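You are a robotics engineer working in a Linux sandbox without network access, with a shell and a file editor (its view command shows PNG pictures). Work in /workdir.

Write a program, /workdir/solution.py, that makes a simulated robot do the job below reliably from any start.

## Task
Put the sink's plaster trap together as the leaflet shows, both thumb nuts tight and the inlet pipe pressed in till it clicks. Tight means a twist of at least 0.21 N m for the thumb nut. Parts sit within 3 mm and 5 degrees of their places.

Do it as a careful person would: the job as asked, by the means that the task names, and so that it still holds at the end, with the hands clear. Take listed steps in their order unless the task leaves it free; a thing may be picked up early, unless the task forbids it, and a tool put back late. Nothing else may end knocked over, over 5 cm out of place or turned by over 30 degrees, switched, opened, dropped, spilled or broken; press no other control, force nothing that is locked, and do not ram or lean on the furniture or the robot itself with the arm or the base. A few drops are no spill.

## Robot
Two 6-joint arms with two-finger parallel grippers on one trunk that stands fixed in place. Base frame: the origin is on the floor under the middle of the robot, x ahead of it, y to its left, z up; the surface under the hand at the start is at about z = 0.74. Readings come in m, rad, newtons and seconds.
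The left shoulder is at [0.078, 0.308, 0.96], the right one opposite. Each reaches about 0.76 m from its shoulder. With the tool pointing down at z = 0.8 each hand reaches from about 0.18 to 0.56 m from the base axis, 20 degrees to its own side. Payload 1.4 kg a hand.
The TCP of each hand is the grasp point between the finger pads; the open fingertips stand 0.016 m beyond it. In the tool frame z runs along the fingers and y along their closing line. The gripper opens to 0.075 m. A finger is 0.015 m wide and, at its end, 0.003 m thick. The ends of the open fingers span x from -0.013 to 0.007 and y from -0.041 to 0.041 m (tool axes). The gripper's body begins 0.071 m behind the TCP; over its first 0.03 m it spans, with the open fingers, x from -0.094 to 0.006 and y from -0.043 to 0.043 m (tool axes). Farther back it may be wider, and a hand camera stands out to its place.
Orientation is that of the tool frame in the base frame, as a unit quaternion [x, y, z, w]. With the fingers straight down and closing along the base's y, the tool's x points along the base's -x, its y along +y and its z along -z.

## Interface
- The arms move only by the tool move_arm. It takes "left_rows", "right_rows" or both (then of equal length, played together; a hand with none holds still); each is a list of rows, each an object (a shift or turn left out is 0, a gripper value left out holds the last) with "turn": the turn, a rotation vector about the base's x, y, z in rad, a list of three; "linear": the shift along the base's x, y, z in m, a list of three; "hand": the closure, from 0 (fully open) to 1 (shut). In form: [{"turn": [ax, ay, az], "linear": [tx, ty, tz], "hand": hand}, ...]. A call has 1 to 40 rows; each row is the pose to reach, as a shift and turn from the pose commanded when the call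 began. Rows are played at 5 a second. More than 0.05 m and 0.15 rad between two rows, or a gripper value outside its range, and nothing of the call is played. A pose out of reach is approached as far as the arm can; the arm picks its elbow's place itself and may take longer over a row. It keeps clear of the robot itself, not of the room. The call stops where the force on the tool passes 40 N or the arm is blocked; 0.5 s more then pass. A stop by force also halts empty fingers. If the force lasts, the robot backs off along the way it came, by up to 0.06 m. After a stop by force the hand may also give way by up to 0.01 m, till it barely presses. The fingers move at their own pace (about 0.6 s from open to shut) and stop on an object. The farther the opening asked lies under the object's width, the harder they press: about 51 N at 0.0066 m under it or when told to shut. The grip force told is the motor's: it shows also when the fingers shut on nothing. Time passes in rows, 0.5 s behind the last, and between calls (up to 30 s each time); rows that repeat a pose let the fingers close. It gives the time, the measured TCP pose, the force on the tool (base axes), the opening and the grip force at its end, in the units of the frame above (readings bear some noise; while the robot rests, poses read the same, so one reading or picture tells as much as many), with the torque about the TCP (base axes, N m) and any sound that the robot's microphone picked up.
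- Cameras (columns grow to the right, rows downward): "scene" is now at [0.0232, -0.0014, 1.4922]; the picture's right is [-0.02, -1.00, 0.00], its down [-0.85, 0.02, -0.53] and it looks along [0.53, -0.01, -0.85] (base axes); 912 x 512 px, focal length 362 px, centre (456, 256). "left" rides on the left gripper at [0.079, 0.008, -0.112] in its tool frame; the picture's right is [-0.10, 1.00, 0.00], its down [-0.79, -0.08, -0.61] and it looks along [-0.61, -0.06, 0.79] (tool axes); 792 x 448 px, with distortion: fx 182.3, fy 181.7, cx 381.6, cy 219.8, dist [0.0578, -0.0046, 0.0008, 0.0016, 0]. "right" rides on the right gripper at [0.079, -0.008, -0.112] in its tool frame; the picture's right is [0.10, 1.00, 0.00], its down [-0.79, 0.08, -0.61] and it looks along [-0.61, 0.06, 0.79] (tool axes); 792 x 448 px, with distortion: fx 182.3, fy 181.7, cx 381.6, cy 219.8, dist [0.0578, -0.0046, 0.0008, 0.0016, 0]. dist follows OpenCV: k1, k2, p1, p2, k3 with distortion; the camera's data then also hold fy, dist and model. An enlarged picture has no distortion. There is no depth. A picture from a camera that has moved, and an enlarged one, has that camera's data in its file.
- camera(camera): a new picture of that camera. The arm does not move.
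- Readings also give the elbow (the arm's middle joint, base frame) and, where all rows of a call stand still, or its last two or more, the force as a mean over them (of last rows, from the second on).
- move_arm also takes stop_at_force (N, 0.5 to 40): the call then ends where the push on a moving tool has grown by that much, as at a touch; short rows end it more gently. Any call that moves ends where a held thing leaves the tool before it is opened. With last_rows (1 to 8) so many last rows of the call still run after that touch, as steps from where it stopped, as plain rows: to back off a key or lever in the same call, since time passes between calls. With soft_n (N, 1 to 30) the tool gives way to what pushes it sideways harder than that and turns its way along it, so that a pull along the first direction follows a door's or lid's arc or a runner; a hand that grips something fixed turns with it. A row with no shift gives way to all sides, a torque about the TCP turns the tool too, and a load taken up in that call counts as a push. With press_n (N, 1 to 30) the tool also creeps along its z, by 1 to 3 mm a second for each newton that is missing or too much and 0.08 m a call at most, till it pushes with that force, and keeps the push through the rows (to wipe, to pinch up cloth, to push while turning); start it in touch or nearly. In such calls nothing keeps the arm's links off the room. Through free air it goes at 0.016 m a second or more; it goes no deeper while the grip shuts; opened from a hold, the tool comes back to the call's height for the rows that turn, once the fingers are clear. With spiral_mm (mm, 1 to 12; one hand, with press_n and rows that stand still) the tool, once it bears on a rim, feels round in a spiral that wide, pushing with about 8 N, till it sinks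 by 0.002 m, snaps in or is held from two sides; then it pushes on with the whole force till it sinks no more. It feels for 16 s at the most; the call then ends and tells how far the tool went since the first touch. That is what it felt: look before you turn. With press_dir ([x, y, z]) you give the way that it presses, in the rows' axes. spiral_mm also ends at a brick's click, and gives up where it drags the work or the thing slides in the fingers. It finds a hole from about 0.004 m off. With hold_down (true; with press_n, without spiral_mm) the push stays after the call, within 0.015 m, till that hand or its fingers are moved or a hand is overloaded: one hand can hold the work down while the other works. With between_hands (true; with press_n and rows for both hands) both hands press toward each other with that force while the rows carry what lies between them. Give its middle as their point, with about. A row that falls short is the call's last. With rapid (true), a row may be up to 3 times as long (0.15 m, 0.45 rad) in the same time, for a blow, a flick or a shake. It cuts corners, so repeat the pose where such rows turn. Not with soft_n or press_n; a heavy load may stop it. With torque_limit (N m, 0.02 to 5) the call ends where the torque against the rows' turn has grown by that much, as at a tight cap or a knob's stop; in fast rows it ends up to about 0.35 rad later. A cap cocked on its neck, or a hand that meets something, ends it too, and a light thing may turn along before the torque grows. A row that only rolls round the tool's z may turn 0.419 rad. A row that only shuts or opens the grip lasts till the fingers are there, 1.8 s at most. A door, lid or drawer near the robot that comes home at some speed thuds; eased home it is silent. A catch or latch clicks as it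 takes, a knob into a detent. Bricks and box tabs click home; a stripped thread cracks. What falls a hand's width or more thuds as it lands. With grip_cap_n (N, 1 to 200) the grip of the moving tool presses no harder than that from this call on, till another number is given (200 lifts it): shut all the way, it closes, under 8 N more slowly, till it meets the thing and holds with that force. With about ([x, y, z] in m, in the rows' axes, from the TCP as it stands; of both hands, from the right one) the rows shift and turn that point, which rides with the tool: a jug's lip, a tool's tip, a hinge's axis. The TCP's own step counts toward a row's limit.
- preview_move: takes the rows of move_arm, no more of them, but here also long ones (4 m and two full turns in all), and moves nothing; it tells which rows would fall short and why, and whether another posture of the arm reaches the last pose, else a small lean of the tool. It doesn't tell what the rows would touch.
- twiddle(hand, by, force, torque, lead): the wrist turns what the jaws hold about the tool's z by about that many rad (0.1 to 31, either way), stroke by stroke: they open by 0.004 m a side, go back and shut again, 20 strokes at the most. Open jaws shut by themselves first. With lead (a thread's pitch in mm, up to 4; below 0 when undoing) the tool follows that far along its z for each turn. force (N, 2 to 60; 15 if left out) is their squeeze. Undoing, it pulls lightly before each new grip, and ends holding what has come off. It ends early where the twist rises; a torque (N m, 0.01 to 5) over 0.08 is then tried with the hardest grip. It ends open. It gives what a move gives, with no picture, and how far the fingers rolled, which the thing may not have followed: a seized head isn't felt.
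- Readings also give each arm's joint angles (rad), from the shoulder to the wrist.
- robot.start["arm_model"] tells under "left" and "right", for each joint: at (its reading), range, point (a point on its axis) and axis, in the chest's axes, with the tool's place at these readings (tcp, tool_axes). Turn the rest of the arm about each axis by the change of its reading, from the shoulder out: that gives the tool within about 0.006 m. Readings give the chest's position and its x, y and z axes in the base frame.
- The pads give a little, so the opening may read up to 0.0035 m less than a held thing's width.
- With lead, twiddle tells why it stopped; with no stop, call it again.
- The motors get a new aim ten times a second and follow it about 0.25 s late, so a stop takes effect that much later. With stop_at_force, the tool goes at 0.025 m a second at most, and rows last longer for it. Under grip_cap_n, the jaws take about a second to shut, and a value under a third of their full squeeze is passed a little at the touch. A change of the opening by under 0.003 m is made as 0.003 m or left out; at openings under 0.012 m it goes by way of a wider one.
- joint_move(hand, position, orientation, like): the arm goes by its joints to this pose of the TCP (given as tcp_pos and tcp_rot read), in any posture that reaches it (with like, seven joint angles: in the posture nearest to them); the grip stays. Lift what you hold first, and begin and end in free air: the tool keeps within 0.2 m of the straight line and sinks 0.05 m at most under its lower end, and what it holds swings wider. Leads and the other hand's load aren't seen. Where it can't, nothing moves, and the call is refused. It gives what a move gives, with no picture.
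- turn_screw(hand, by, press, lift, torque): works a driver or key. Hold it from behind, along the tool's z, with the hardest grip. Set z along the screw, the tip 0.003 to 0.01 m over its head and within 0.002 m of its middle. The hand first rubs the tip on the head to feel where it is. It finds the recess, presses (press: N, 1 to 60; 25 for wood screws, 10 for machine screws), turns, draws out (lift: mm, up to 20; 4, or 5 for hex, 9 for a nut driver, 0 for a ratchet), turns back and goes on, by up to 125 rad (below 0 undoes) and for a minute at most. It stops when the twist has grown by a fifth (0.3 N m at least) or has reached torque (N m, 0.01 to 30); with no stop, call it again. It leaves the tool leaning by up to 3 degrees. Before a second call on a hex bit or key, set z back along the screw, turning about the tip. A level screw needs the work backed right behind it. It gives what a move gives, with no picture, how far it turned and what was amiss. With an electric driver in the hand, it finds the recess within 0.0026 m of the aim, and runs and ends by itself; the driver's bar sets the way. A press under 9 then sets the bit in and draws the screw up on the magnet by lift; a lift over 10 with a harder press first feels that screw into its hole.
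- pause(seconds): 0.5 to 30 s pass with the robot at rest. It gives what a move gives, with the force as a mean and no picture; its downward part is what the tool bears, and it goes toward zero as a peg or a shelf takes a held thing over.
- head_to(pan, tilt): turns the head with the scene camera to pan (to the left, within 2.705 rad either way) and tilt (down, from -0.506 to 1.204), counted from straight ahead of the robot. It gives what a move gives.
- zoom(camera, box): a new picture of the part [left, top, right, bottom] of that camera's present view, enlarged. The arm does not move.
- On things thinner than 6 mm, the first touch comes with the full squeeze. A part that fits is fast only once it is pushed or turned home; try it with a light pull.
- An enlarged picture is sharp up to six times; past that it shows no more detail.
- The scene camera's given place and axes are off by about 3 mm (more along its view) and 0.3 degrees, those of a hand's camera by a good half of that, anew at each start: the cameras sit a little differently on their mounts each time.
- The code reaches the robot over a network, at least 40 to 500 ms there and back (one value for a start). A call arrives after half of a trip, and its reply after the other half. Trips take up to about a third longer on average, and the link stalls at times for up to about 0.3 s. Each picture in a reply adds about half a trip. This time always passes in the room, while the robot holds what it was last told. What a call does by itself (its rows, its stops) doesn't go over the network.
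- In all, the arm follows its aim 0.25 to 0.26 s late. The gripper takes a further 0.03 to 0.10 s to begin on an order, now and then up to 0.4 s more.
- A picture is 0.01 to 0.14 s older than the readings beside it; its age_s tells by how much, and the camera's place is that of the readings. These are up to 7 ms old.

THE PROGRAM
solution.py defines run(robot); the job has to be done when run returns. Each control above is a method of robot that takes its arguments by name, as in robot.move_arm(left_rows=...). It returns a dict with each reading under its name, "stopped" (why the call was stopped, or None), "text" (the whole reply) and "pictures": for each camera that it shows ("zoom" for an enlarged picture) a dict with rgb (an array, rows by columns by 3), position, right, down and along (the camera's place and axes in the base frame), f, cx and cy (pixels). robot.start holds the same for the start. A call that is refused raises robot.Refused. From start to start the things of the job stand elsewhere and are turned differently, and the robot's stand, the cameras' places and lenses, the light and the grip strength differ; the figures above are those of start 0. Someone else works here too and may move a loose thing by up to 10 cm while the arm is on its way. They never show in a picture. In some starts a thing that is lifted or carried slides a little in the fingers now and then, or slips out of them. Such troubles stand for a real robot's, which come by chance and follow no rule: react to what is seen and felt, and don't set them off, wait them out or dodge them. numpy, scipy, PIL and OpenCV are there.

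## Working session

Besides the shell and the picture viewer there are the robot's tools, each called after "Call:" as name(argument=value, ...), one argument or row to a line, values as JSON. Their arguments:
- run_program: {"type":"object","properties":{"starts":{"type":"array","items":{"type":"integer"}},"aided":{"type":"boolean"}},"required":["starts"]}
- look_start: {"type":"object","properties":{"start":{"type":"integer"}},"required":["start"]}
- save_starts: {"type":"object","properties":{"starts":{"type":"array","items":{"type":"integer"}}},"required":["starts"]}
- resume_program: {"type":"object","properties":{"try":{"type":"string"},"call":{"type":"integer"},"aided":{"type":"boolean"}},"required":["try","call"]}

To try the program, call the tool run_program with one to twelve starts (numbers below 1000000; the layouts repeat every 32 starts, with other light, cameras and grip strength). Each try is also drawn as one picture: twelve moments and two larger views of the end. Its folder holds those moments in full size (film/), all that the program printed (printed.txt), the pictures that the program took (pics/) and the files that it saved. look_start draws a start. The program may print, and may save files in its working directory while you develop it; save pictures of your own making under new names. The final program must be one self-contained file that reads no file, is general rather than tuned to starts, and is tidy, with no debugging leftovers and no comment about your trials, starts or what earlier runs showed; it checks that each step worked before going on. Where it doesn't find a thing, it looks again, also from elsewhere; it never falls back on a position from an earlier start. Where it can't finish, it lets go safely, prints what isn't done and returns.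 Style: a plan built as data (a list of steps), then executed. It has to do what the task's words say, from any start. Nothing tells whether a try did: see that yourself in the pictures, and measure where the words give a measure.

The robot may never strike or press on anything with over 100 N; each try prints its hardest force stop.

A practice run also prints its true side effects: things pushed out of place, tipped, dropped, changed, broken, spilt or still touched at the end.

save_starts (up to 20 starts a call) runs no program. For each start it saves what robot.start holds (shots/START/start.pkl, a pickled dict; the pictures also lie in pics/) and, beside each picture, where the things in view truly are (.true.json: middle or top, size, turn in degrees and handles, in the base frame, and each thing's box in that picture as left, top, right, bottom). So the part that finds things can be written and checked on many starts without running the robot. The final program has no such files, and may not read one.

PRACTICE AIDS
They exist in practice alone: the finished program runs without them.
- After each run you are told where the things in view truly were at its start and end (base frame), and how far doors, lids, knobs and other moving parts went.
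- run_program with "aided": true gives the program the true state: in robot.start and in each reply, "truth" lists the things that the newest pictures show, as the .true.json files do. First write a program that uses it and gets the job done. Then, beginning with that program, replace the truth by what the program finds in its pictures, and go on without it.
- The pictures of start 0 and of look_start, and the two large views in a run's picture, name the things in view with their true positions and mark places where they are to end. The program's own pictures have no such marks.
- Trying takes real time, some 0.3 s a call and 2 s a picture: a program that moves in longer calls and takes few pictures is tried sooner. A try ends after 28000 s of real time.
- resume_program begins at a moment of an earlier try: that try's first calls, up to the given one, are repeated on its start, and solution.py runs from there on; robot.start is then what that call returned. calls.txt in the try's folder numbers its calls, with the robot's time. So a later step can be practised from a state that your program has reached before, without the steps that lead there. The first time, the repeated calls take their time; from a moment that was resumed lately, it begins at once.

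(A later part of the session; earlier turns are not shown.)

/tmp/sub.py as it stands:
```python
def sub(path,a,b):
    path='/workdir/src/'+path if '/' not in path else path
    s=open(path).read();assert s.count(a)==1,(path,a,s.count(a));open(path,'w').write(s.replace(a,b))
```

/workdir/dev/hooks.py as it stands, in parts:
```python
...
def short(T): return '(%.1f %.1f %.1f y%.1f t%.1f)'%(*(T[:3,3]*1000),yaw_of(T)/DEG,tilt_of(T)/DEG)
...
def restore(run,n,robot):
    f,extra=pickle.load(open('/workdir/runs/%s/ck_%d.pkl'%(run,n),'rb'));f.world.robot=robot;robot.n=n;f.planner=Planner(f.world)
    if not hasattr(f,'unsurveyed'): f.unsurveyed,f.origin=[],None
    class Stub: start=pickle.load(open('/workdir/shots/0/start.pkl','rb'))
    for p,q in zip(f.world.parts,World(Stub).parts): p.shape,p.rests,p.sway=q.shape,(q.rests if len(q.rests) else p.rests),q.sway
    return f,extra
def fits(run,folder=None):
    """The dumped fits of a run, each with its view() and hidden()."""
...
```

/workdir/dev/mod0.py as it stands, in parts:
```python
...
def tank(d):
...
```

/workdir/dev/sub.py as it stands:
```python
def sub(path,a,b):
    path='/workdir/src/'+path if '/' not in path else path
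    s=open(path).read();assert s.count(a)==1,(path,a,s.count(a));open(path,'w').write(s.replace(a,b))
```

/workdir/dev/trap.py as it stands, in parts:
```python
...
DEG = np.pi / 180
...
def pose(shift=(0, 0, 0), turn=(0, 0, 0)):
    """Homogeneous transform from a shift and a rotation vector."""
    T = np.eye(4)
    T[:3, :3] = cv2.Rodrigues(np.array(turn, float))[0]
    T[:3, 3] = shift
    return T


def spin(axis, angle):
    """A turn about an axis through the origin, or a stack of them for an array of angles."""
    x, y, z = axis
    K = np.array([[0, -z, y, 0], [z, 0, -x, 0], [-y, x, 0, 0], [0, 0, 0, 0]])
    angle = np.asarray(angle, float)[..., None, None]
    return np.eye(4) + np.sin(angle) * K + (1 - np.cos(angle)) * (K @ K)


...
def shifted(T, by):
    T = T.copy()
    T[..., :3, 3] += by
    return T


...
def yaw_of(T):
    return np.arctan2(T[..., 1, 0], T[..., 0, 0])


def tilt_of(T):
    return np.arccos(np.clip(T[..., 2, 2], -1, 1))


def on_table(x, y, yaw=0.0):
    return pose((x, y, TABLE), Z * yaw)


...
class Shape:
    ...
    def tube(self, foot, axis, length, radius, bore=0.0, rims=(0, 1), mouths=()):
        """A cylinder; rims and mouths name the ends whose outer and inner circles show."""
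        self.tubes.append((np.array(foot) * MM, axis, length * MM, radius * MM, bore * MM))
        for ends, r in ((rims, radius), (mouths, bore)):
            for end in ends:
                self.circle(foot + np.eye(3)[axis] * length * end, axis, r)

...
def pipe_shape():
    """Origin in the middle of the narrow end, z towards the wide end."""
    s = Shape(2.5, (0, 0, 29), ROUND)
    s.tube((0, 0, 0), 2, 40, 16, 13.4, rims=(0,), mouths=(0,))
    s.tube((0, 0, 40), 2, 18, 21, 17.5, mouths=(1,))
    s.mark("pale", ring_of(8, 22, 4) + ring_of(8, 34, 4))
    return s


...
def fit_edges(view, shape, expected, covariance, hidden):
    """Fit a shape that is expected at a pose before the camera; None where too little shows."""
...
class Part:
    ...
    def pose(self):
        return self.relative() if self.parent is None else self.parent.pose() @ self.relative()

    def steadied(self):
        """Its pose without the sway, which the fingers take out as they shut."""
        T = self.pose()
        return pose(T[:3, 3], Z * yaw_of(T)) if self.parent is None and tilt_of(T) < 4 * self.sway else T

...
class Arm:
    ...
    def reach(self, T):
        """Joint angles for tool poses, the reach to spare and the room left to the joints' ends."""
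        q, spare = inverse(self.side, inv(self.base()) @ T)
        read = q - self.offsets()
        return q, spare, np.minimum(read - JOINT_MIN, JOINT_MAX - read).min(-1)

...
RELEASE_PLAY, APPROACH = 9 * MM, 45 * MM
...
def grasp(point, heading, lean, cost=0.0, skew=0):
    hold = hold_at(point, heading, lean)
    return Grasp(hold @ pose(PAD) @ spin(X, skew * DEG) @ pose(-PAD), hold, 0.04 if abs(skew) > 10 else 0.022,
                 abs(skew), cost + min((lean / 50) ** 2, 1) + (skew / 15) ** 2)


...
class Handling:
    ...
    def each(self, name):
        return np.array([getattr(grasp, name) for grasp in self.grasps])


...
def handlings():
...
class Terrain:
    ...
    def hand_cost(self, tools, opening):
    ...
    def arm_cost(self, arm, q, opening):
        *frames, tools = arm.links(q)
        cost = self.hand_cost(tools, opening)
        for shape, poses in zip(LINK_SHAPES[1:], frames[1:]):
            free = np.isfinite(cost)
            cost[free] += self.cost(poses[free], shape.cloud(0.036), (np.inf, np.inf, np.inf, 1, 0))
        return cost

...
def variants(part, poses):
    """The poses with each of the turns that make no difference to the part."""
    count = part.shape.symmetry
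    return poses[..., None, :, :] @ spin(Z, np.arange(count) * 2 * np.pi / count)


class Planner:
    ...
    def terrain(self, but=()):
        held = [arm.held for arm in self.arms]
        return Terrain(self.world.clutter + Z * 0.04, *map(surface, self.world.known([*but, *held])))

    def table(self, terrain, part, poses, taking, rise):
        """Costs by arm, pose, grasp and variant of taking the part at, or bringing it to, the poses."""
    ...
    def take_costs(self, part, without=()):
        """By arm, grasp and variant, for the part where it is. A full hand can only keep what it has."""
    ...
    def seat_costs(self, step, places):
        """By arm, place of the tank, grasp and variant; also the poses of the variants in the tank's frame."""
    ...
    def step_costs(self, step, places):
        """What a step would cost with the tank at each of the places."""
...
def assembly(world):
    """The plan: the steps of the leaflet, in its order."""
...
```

View /tmp/m.jpg

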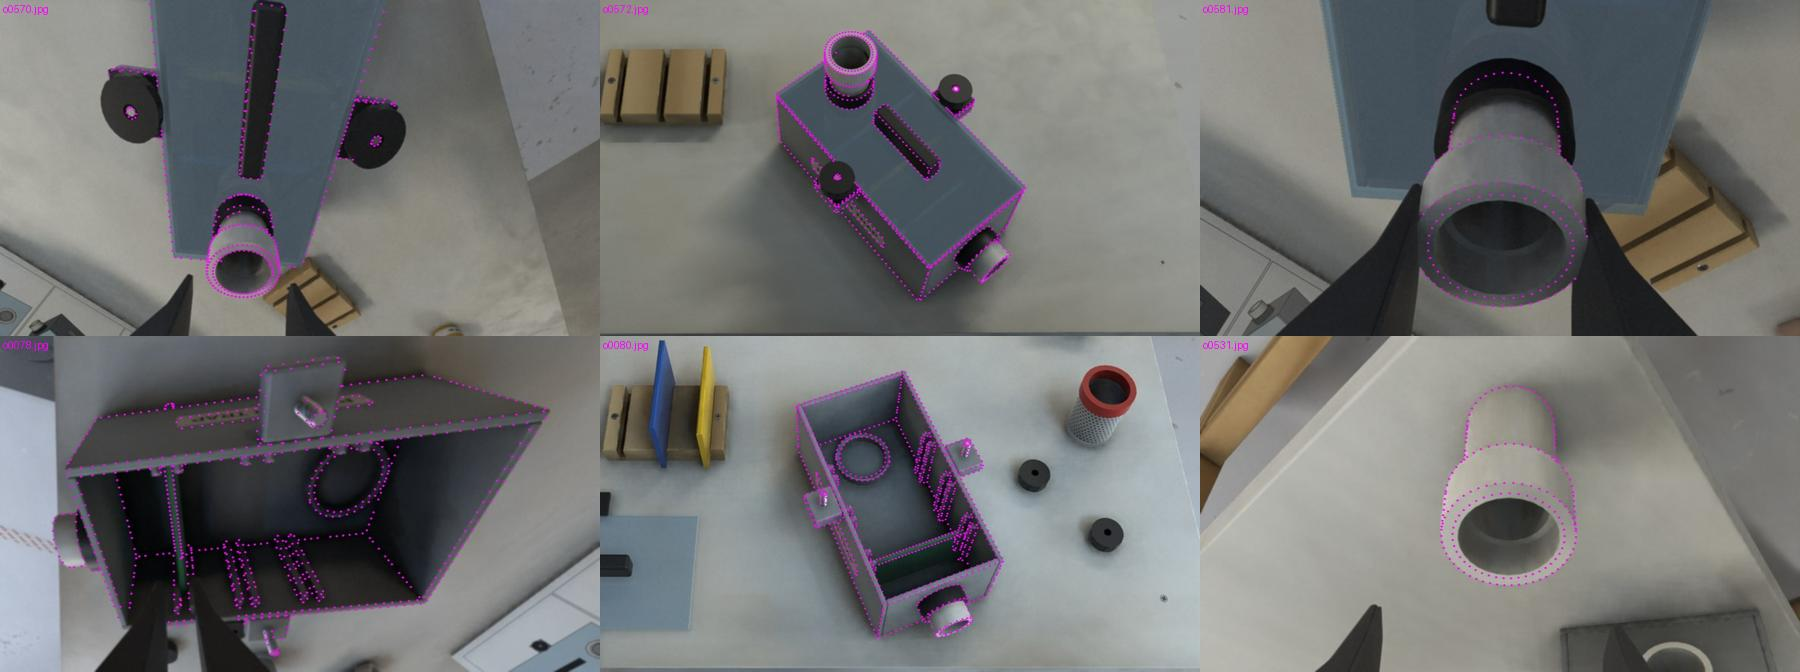

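```bash
cd /workdir/dev; python3 - <<'EOF'
from sub import sub
sub('b_shapes.py','s.tube((0, 0, 40), 2, 18, 21, 17.5, mouths=(1,))','s.tube((0, 0, 40), 2, 18, 21, 16, mouths=(1,))')
EOF
python3 build.py; ls ../runs/034_start{43,11,35}/ck* | sed 's#../runs/034_start##; s/.pkl//' | tr '\n' ' '; python3 - <<'EOF'
import os;os.environ['OMP_NUM_THREADS']='1'
from trap import *
import hooks,time,glob,re
for run in('034_start37','034_start47'):
    out=[]
    for d in [d for d in hooks.fits(run) if d['part']=='pipe' and .2<d['support']<.5][::5][:14]:
        f=fit_edges(d['view'](),d['shape'],d['pred'],d['cov'],d['hidden']);out.append('%.2f>%.2f'%(d['support'],f.support))
    print(run,*out)
class R: pass
def last(run): return sorted(int(re.findall(r'\d+',x)[-1]) for x in glob.glob('../runs/%s/ck*'%run))[-3]
for run in('034_start43','034_start11'):
  f,steps=hooks.restore(run,last(run),R());w=f.world;P=f.planner;p=w.weirs[2]
  print(hooks.short(p.pose()),[a.belief[a.side+' base'][:3]*1000 for a in P.arms],'lid',P.take_costs(w.lid).min((1,2)),'nolid',P.take_costs(p,[w.lid]).min((1,2)))
  T=P.terrain()
  for a in P.arms:
   for skew in(39,45):
    out=[]
    for lean in(48,54,59,63):
        best=(-99,)
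        for sg in(-1,1):
            g=grasp((0,-40,56-6),90,lean,0,skew*sg);tools=variants(p,p.steadied())@g.take
            q,sp,room=a.reach(tools);sp2=a.reach(shifted(tools,Z*APPROACH))[1];i=sp.argmax()
            best=max(best,(sp[i]*1000,sp2[i]*1000,T.hand_cost(tools[i:i+1],.045)[0],T.arm_cost(a,q[i:i+1],.045)[0]))
        out.append('%d:%.0f/%.0f c%.1f/%.1f'%(lean,*best))
    print(a.side,skew,' | '.join(out))
EOF
python3 lg.py 034_start43 44 60 | cut -c1-150
```

```text
2079 lines
11/ck_110 11/ck_111 11/ck_112 11/ck_113 11/ck_114 11/ck_115 11/ck_116 11/ck_117 11/ck_19 11/ck_43 11/ck_72 11/ck_83 35/ck_111 35/ck_133 35/ck_157 35/ck_179 35/ck_25 35/ck_348 35/ck_363 35/ck_51 35/ck_532 35/ck_534 35/ck_536 35/ck_538 35/ck_540 35/ck_542 35/ck_544 35/ck_546 35/ck_65 35/ck_88 43/ck_126 43/ck_127 43/ck_128 43/ck_129 43/ck_130 43/ck_131 43/ck_132 43/ck_133 43/ck_19 43/ck_42 43/ck_59 43/ck_94 034_start37 0.44>0.74 0.31>0.68 0.40>0.65 0.38>0.60 0.47>0.67 0.27>0.56 0.21>0.54 0.24>0.27
034_start47 0.44>0.70 0.44>0.72 0.39>0.65 0.24>0.61 0.40>0.67 0.46>0.76 0.32>0.56 0.38>0.66
(737.5 2.4 746.0 y-0.1 t0.2) [array([-30.3,  11.4,  -2.6]), array([ 9.5,  5.8, -0.9])] lid [inf inf] nolid [ inf 11.1]
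left 39 48:-33/-35 c0.3/0.3 | 54:-27/-28 c0.9/0.9 | 59:-22/-22 cinf/4.6 | 63:-19/-18 cinf/inf
left 45 48:-20/-21 c0.9/0.3 | 54:-14/-14 c3.0/3.0 | 59:-11/-10 cinf/inf | 63:-8/-6 cinf/inf
right 39 48:10/8 c0.3/0.3 | 54:16/15 c0.3/0.3 | 59:20/20 c1.6/1.6 | 63:23/24 cinf/inf
right 45 48:23/22 c0.3/0.3 | 54:28/28 c0.5/0.5 | 59:32/33 c1.9/1.9 | 63:34/36 cinf/inf
(734.3 0.6 746.0 y-0.1 t0.7) [array([-25.3,   6.2,  -0.9]), array([11. , 10. ,  1.5])] lid [inf inf] nolid [ inf 10.3]
left 39 48:-24/-25 c0.3/1.5 | 54:-18/-18 c0.9/2.1 | 59:-13/-13 cinf/inf | 63:-10/-9 cinf/inf
left 45 48:-11/-12 c0.3/0.3 | 54:-5/-5 c3.0/3.0 | 59:-2/-1 cinf/inf | 63:1/3 cinf/inf
right 39 48:16/14 c0.3/0.3 | 54:22/21 c0.3/0.3 | 59:26/26 c1.6/1.6 | 63:29/30 cinf/inf
right 45 48:28/28 c0.3/0.3 | 54:34/34 c0.5/0.5 | 59:37/39 c1.9/1.9 | 63:40/42 cinf/inf
== 034_start43
. #45 scene pipe: sup 0.08 shown 1.00 d [0.2 0.1 1.2] r 0.9
. #45 scene pipe: sup 0.20 shown 1.00 d [-12.7 3.7 0.6] r 10.1
. #45 scene pipe: sup 0.69 shown 0.96 d [-29.7 5. 0.5] r 10.9
HOP left yellow weir skew 24 take(654.7 49.7 808.6 y-92.3 t58.3) spare 25 -> seat (368.5 -92.4 789.0 y-176.2 t0.0) spare 152
. #47 left yellow weir: sup 0.53 shown 1.00 d [6.1 -1.3 -0.7] r 1.7
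slide #56 l at [649.7 48.2 814.6] err [0. 0. 0.] F [-2.7 1.9 -0.5] w 7.6 STOP stopped in row 10 (left hand): the force on the tool passed its limit at
TROUBLE lift the yellow weir is not in the fingers
Trying again: the yellow weir is not in the fingers.
ck 59  
```

```bash
cd /workdir/dev; python3 - <<'EOF'
import os;os.environ['OMP_NUM_THREADS']='1'
from trap import *
import hooks,time
class R: pass
f,steps=hooks.restore('034_start43',128,R());w=f.world;P=f.planner;p=w.weirs[2];new=assembly(w);step=new[2]
print(hooks.short(w.tank.pose()),hooks.short(w.lid.pose()),w.table[1].ravel()*1000,'tank take',P.take_costs(w.tank).min((1,2)))
here=w.tank.pose()
places=np.array([on_table(x,y,yaw_of(here)+t) for x,y,t in product(np.arange(.28,.58,.025),np.arange(-.24,.25,.03),np.arange(-60,61,15)*DEG)])
c=P.step_costs(step,places);print(np.isfinite(c).sum(),len(c),[hooks.short(T) for T in places[np.argsort(c)[:4]]],np.sort(c)[:4])
take=P.take_costs(p);h=P.handlings[p.name]
for g in np.flatnonzero(np.isfinite(take[1]).any(1))[:30:3]: print(g,h.grasps[g].skew,round(tilt_of(h.grasps[g].hold@spin(Y,np.pi))/DEG),take[1,g],end='; ')
hl=P.handlings['lid'];a=P.arms[0];tools=w.lid.pose()@hl.each('take');sp=a.reach(tools)[1];i=np.argsort(-sp)[:3]
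print('\nlid',sp[i]*1000,a.reach(shifted(tools[i],Z*.045))[1]*1000,P.terrain().hand_cost(tools[i],.0365))
f,steps=hooks.restore('034_start35',536,R());w=f.world;P=f.planner;p=w.pipe;step=assembly(w)[-1]
print(hooks.short(p.pose()),hooks.short(w.tank.pose()),P.take_costs(p).min((1,2)),P.seat_costs(step,w.tank.pose()[None])[0].min((1,2,3)),P.take_costs(w.tank).min((1,2)),P.take_costs(p,[w.tank,w.lid,*w.nuts]).min((1,2)),P.take_costs(p,[w.leaflet]).min((1,2)),len(w.clutter),P.arms[1].belief['right base'][:3]*1000)
h=P.handlings['pipe'];tools=(variants(p,p.pose()[None])[:,None]@h.each('take')[:,None]).reshape(-1,4,4);a=P.arms[1];hc=P.terrain().hand_cost(tools,.064);sp=a.reach(tools)[1];ok=np.isfinite(hc)
print(ok.sum(),np.sort(sp[ok])[-3:]*1000,w.clutter[w.clutter[:,1]<0][:,:2].mean(0))
EOF
```

```text
(341.0 -100.3 740.1 y-176.3 t0.1) (726.6 160.6 740.0 y-179.0 t0.1) [-874.1 -225.7 -216.1  263.9] tank take [1.7 0.4]
1345 1836 ['(380.0 -210.0 740.0 y168.7 t0.0)', '(380.0 -180.0 740.0 y168.7 t0.0)', '(405.0 -240.0 740.0 y153.7 t0.0)', '(355.0 -120.0 740.0 y-176.3 t0.0)'] [13.7 13.7 13.7 13.7]
38 42 40 [13.7  inf]; 69 42 48 [13. inf]; 99 39 54 [12.1  inf]; 128 33 59 [11.9  inf]; 131 42 59 [14.2  inf]; 160 36 63 [13.3  inf]; 254 39 48 [11.6  inf]; 284 36 54 [11.3  inf]; 287 45 54 [13.1  inf]; 316 39 59 [12.5  inf]; 
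lid [49.6 35.4 20.3] [52.5 38.3 23.1] [inf inf inf]
(793.5 380.3 767.2 y98.1 t78.6) (452.3 -151.8 740.4 y-163.6 t0.5) [inf inf] [inf 0.2] [2.  1.6] [inf inf] [inf inf] 426 [-18.3   2.5  -1.9]
78 [-374.4 -369.5 -364.9] [ 0.6 -0.3]
```

```bash
cd /workdir/dev; python3 lg.py 034_start38 126 152 -v | grep -v "scene\|known" | sed 's/  */ /g' | cut -c1-175 | head -32; echo; grep -h -A12 "^HOP.*skew" ../runs/034_start{34,38,11,43}/log.txt | grep -E "^HOP|slide|shake" | sed -E 's/^HOP (l|r)[a-z]* ([a-z]*) weir skew ([0-9]*).*spare ([0-9]*) ->.*/\n\1 \2 sk\3 sp\4/; s/ *(slide|shake) #[0-9]* . at \[[^]]*\] err \[ *([^ ]*) *([^ ]*) *([^] ]*) *\].*/\1(\2,\4)/' | tr '\n' ' ' | sed 's/  /\n/g; s/slide/sl/g; s/shake/sh/g'
```

```text
== 034_start38
 go #126 l at [740.3 44. 846.8] err [2.6 -0.7 7. ] F [-1.7 0.6 1.1] w 45.0
 . #127 left green weir: sup 0.51 shown 0.83 d [3.7 4.7 -1. ] r 0.6
 slide #128 l at [743.6 45.7 824.9] err [4.4 0.1 10.4] F [-9.1 1.1 1.8] w 45.0
 shake #129 l at [739.9 46.5 808.2] err [0.9 1.2 -6.4] F [1.3 -0.5 -1.6] w 45.0
 shake #130 l at [739.8 43.5 825.3] err [0.8 -1.6 10.7] F [-7.3 1.8 0.5] w 45.0
 shake #131 l at [738.8 45.7 813.6] err [-0.2 0.6 -1. ] F [1.8 -0.5 0.3] w 45.0
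 . #132 left green weir: sup 0.57 shown 0.77 d [1.9 2.2 -1. ] r 0.1
 slide #133 l at [741.6 45.8 797.9] err [1.8 0.2 3.6] F [-10.4 1.6 2.7] w 45.0
 shake #134 l at [736.9 46.4 780.2] err [-2.8 1.2 -14.3] F [6.8 -1.9 -2.2] w 45.0
 shake #135 l at [742.9 45.1 803.9] err [3.1 -0.5 9.5] F [-7.7 1.6 1.5] w 45.0
 shake #136 l at [736.3 45.6 783.7] err [-3.4 0.3 -10.8] F [-4.1 2.4 0.3] w 45.0
 TROUBLE take the fingers do not get round the green weir
Trying again: the fingers do not get round the green weir.
WITHDRAW
 grip #137 l at [736.2 46.4 781.4] err [-3.6 1. -13.1] F [8.5 -2.3 -1.9] w 57.0
 slide #138 l at [730.2 48.7 831.4] err [-2.2 0.9 -12.9] F [9.5 -1. -1.6] w 57.0
 go #139 l at [202.3 455.1 1036.6] err [0.5 0.5 -0.1] F [2.4 1.7 1.6] w 57.0
CHECKPOINT 139
STOCK
HOP left green weir skew 36 take(738.8 44.4 795.1 y-90.5 t61.9) q[15. 81. 33. 7. 62. -40.] spare 7 -> seat (317.6 -90.9 789.1 y-153.8 t0.1) q[53. 13. 141. -29. 81. -6.] spare 
 TAKE
 go #141 l at [743. 43.2 844.7] err [3.9 -1.2 4.6] F [-7.9 2.3 0.7] w 45.0
 . #142 left green weir: sup 0.52 shown 0.83 d [2.3 2. -1.3] r 0.3
 slide #143 l at [738.8 44.1 809.7] err [-1. -0.7 -5.2] F [-3.9 0.4 1.9] w 45.0
 shake #144 l at [736.6 44.4 804. ] err [-3. -0.2 -11. ] F [-9.6 1.3 0.3] w 45.0
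 shake #145 l at [742.6 44.7 821. ] err [2.8 -0.2 6.2] F [3.1 -0.5 -0.9] w 45.0
 shake #146 l at [738.3 45. 809.1] err [-1.3 0.3 -5.9] F [-5.8 1.2 -2.1] w 45.0
 . #147 left green weir: sup 0.61 shown 0.75 d [1.5 1.2 0.8] r 0.3
 slide #148 l at [746.4 43.5 813.1] err [6.4 -1.2 17.9] F [-3.8 0.8 1.4] w 45.0
 shake #149 l at [738.7 45.6 791.3] err [-1.2 1. -3.9] F [11.6 -3.6 -3.2] w 45.0
 shake #150 l at [743. 43.2 807.4] err [3.1 -1.4 12.2] F [-9.5 3.8 1.4] w 45.0

 l yellow sk21 sp33 sl(0.2,4.) sh(-1.6,-5.9) sh(1.,3.9) sh(0.1,1.3) sl(1.6,7.1) sh(1.8,2.8) sh(-1.7,-3.5) sh(2.2,2.)
l blue sk27 sp21 sl(2.6,6.1) sh(-0.3,-2.) sl(1.8,3.5) sh(0.9,-1.7) sl(-2.4,-3.5)
l green sk39 sp4

 TROUBLE sl the left arm does not reach the place sl(-1.,-7.9)
l green sk39 sp6 sl(3.4,8.6) sh(1.9,5.9) sh(-2.9,-9.9) sh(1.5,6.3) sl(4.3,10.4) sh(0.1,0.3)
l yellow sk18 sp38 sl(0.7,2.3) sl(-1.5,-1.4) sl(-1.7,-4.1)
l blue sk24 sp23 sl(-1.4,-3.7) sl(2.2,6.4) sh(1.9,0.) sl(-1.3,-3.1)
l green sk33 sp6 sl(4.4,10.4) sh(0.9,-6.4) sh(0.8,10.7) sh(-0.2,-1.) sl(1.8,3.6) sh(-2.8,-14.3) sh(3.1,9.5) sh(-3.4,-10.8)
l green sk36 sp7 sl(-1.,-5.2) sh(-3.,-11.) sh(2.8,6.2) sh(-1.3,-5.9) sl(6.4,17.9) sh(-1.2,-3.9) sh(3.1,12.2) sh(0.,-1.3)
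l yellow sk24 sp26 sl(2.8,6.2) sh(1.1,0.8) sl(4.6,11.) sh(2.8,4.) sh(-1.2,-5.8) sh(-1.4,-1.4)
l blue sk30 sp11 sl(4.,7.1) sh(2.2,8.1) sh(-2.3,-5.7) sh(-0.7,-14.5)

 TROUBLE sl the left arm does not reach the place
r blue sk36 sp12 sl(-2.5,-9.2) sh(-0.6,-6.5) sh(0.8,6.) sh(-0.4,-4.4) sl(-3.6,-10.4) sh(-0.4,-2.2)
l yellow sk24 sp25 sl(0.4,4.7) sh(0.,-2.8) sl(0.8,5.) sh(-0.7,-6.9) sh(1.4,6.9) sh(-0.4,-1.1)
l yellow sk33 sp45 sl(-3.7,1.8) sh(-3.4,-1.9) sl(-3.3,2.4) sh(-4.,-1.5) sh(-0.3,-1.1) sl(-4.1,-13.7)
l blue sk36 sp11 sl(-3.4,-5.5) sh(-2.2,-6.2) sh(-0.1,3.2) sl(2.9,12.8) sh(0.2,3.1) sh(-0.4,-3.9) sh(-0.9,3.8) 
```

```bash
cd /workdir/dev; python3 lg.py 034_start36 158 176 -v | grep -v "scene\|known" | sed 's/  */ /g' | cut -c1-200 | head -20; grep "^HOP" ../runs/034_start37/log.txt | sed -E 's/ q\[[^]]*\]//g; s/take//; s/\.[0-9]//g' | cut -c5-110 | head -13; grep -h "^off" ../runs/034_start*/log.txt | grep -v nut | sed 's/[][]/ /g' | awk '{n=NF; if($(n-3)>2||$(n-2)>2||$(n-2)<-4||$(n-1)>3.5) print}' | sed 's/  */ /g' | paste -sd';'
```

```text
== 034_start36
 slide #158 l at [359.4 207.8 763.2] err [-0.4 -0.1 -0.6] F [0.7 0.2 1.5] w 37.0
 grip #159 l at [358.5 208.5 762. ] err [-1. 0.5 -1.7] F [-0.8 1. 1.8] w 13.7
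 LIFT
 slide #160 l at [353.5 209.9 808.4] err [-5.2 1.8 -4.8] F [-1.9 1. -2.7] w 13.7
 . #161 left lid: sup 0.60 shown 0.84 d [-0.3 -0.2 0.7] r 0.3
 ENTER
 go #162 l at [357.1 -57.6 887.3] err [0.2 0.6 -3.8] F [-1.8 2.6 -2.2] w 13.7 in tank (-1.2 -0.6 124.2 y0.1 t0.4)
 . #163 left lid: sup 0.60 shown 0.82 d [0.8 -1.4 0.2] r 0.1
 . #163 left tank: none
 slide #164 l at [356.9 -57.9 871.8] err [-0.3 0.1 -1.9] F [3.7 -3.2 0.5] w 13.7 in tank (-0.1 -0.4 109.1 y-0.2 t0.2)
 . #165 left lid: sup 0.61 shown 0.82 d [-0.1 -0.7 -0.4] r 0.2
 . #165 left tank: sup 0.63 shown 0.03 d [-0.2 -3. 0.4] r 0.3
 shake #167 l at [356.4 -56.6 849.4] err [-0.7 1.6 -3.8] F [-2.2 2. -1. ] w 13.7 in tank (-1.3 -0.9 86.6 y-0.0 t0.4)
 LOWER
 slide #168 l at [358. -57.7 846.4] err [0.8 0.2 1.4] F [1.7 -1.7 2.8] w 13.7 in tank (-0.1 0.9 83.6 y0.0 t0.2)
 RELEASE
 grip #169 l at [358.1 -57.9 846.2] err [0.9 0. 1.2] F [2.3 -1.6 3. ] w 23.6
 slide #170 l at [356.4 -56. 855.7] err [-0.8 2. -4.4] F [-1.2 1.8 -3.4] w 23.6
 . #171 left lid: sup 0.53 shown 0.88 d [1. -1. 1.] r 0.2
left lid (307 -44 765 y-110 t0) spare 38 -> spot (585 315 740 y-90 t0) spare 27
right tank (467 -28 826 y1 t9) spare 45 -> spot (355 -60 740 y-133 t0) spare 62
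left green weir (446 197 799 y-1 t20) spare 125 -> seat (321 -97 744 y-133 t0) spare 33
left blue weir (447 157 820 y-0 t10) spare 117 -> seat (377 -37 744 y-133 t0) spare 67
left yellow weir (447 117 810 y-0 t10) spare 104 -> seat (349 -67 744 y-133 t0) spare 63
right basket (512 -209 815 y13 t10) spare 76 -> seat (400 -13 744 y46 t0) spare 93
right basket (483 -122 813 y15 t30) spare 157 -> seat (401 -13 744 y46 t0) spare 107
left lid (580 307 765 y90 t0) spare 24 -> seat (366 -50 824 y-133 t0) spare 58
right first nut (320 -213 759 y-60 t0) spare 74 -> seat (320 -5 828 y46 t0) spare 93
right second nut (571 -286 759 y105 t0) spare 46 -> seat (410 -93 828 y30 t0) spare 83
right pipe (407 -261 766 y88 t43) spare 150 -> spot (285 -245 740 y-75 t0) spare 47
right pipe (284 -247 799 y60 t10) spare 36 -> seat (402 -15 829 y39 t0) spare 73
right pipe (401 -17 887 y39 t15) spare 92 -> seat (402 -15 829 y38 t0) spare 114
off basket 2.3 -0.6 0.6 True;off basket 2.1 -0.4 0.7 True;off green weir 0.9 2.7 0.8 True;off blue weir 2.1 -22.6 2.1 True;off blue weir 2.1 -23. 2.1 True;off green weir 1. 2.9 0.9 False;off green weir 1.2 -5.1 1.2 True;off pipe 1.2 -1.1 5.2 False;off yellow weir 2.2 4.8 6. False;off yellow weir 2.1 -0.5 0.7 True;off green weir 2.1 -4.5 0.9 True;off green weir 2.1 0.8 1. True;off green weir 0.4 -16.3 9.4 False
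```

```bash
cd /workdir; ls; wc -l src/*.py dev/*.py
```

```text
dev
pics
runs
shots
solution.py
src
start0
   163 src/a_geometry.py
   271 src/b_shapes.py
   220 src/c_vision.py
   109 src/d_belief.py
   208 src/e_arm.py
   290 src/f_world.py
   432 src/g_plan.py
   372 src/h_job.py
    38 dev/b2.py
    90 dev/base.py
     6 dev/build.py
    40 dev/bundle.py
    28 dev/calib.py
    14 dev/cmdq.py
    33 dev/err.py
    20 dev/fake.py
     4 dev/head.py
   119 dev/hooks.py
    17 dev/lag.py
    20 dev/lg.py
    51 dev/mod0.py
    12 dev/mont.py
    19 dev/nuts.py
    45 dev/rec.py
     8 dev/refit.py
     5 dev/replay.py
    33 dev/stiff.py
     3 dev/sub.py
    19 dev/tfind.py
    36 dev/tplan.py
  2079 dev/trap.py
    15 dev/tru.py
    20 dev/tsmall.py
    17 dev/tstock.py
   113 dev/vis0.py
    13 dev/why.py
  4982 total
```

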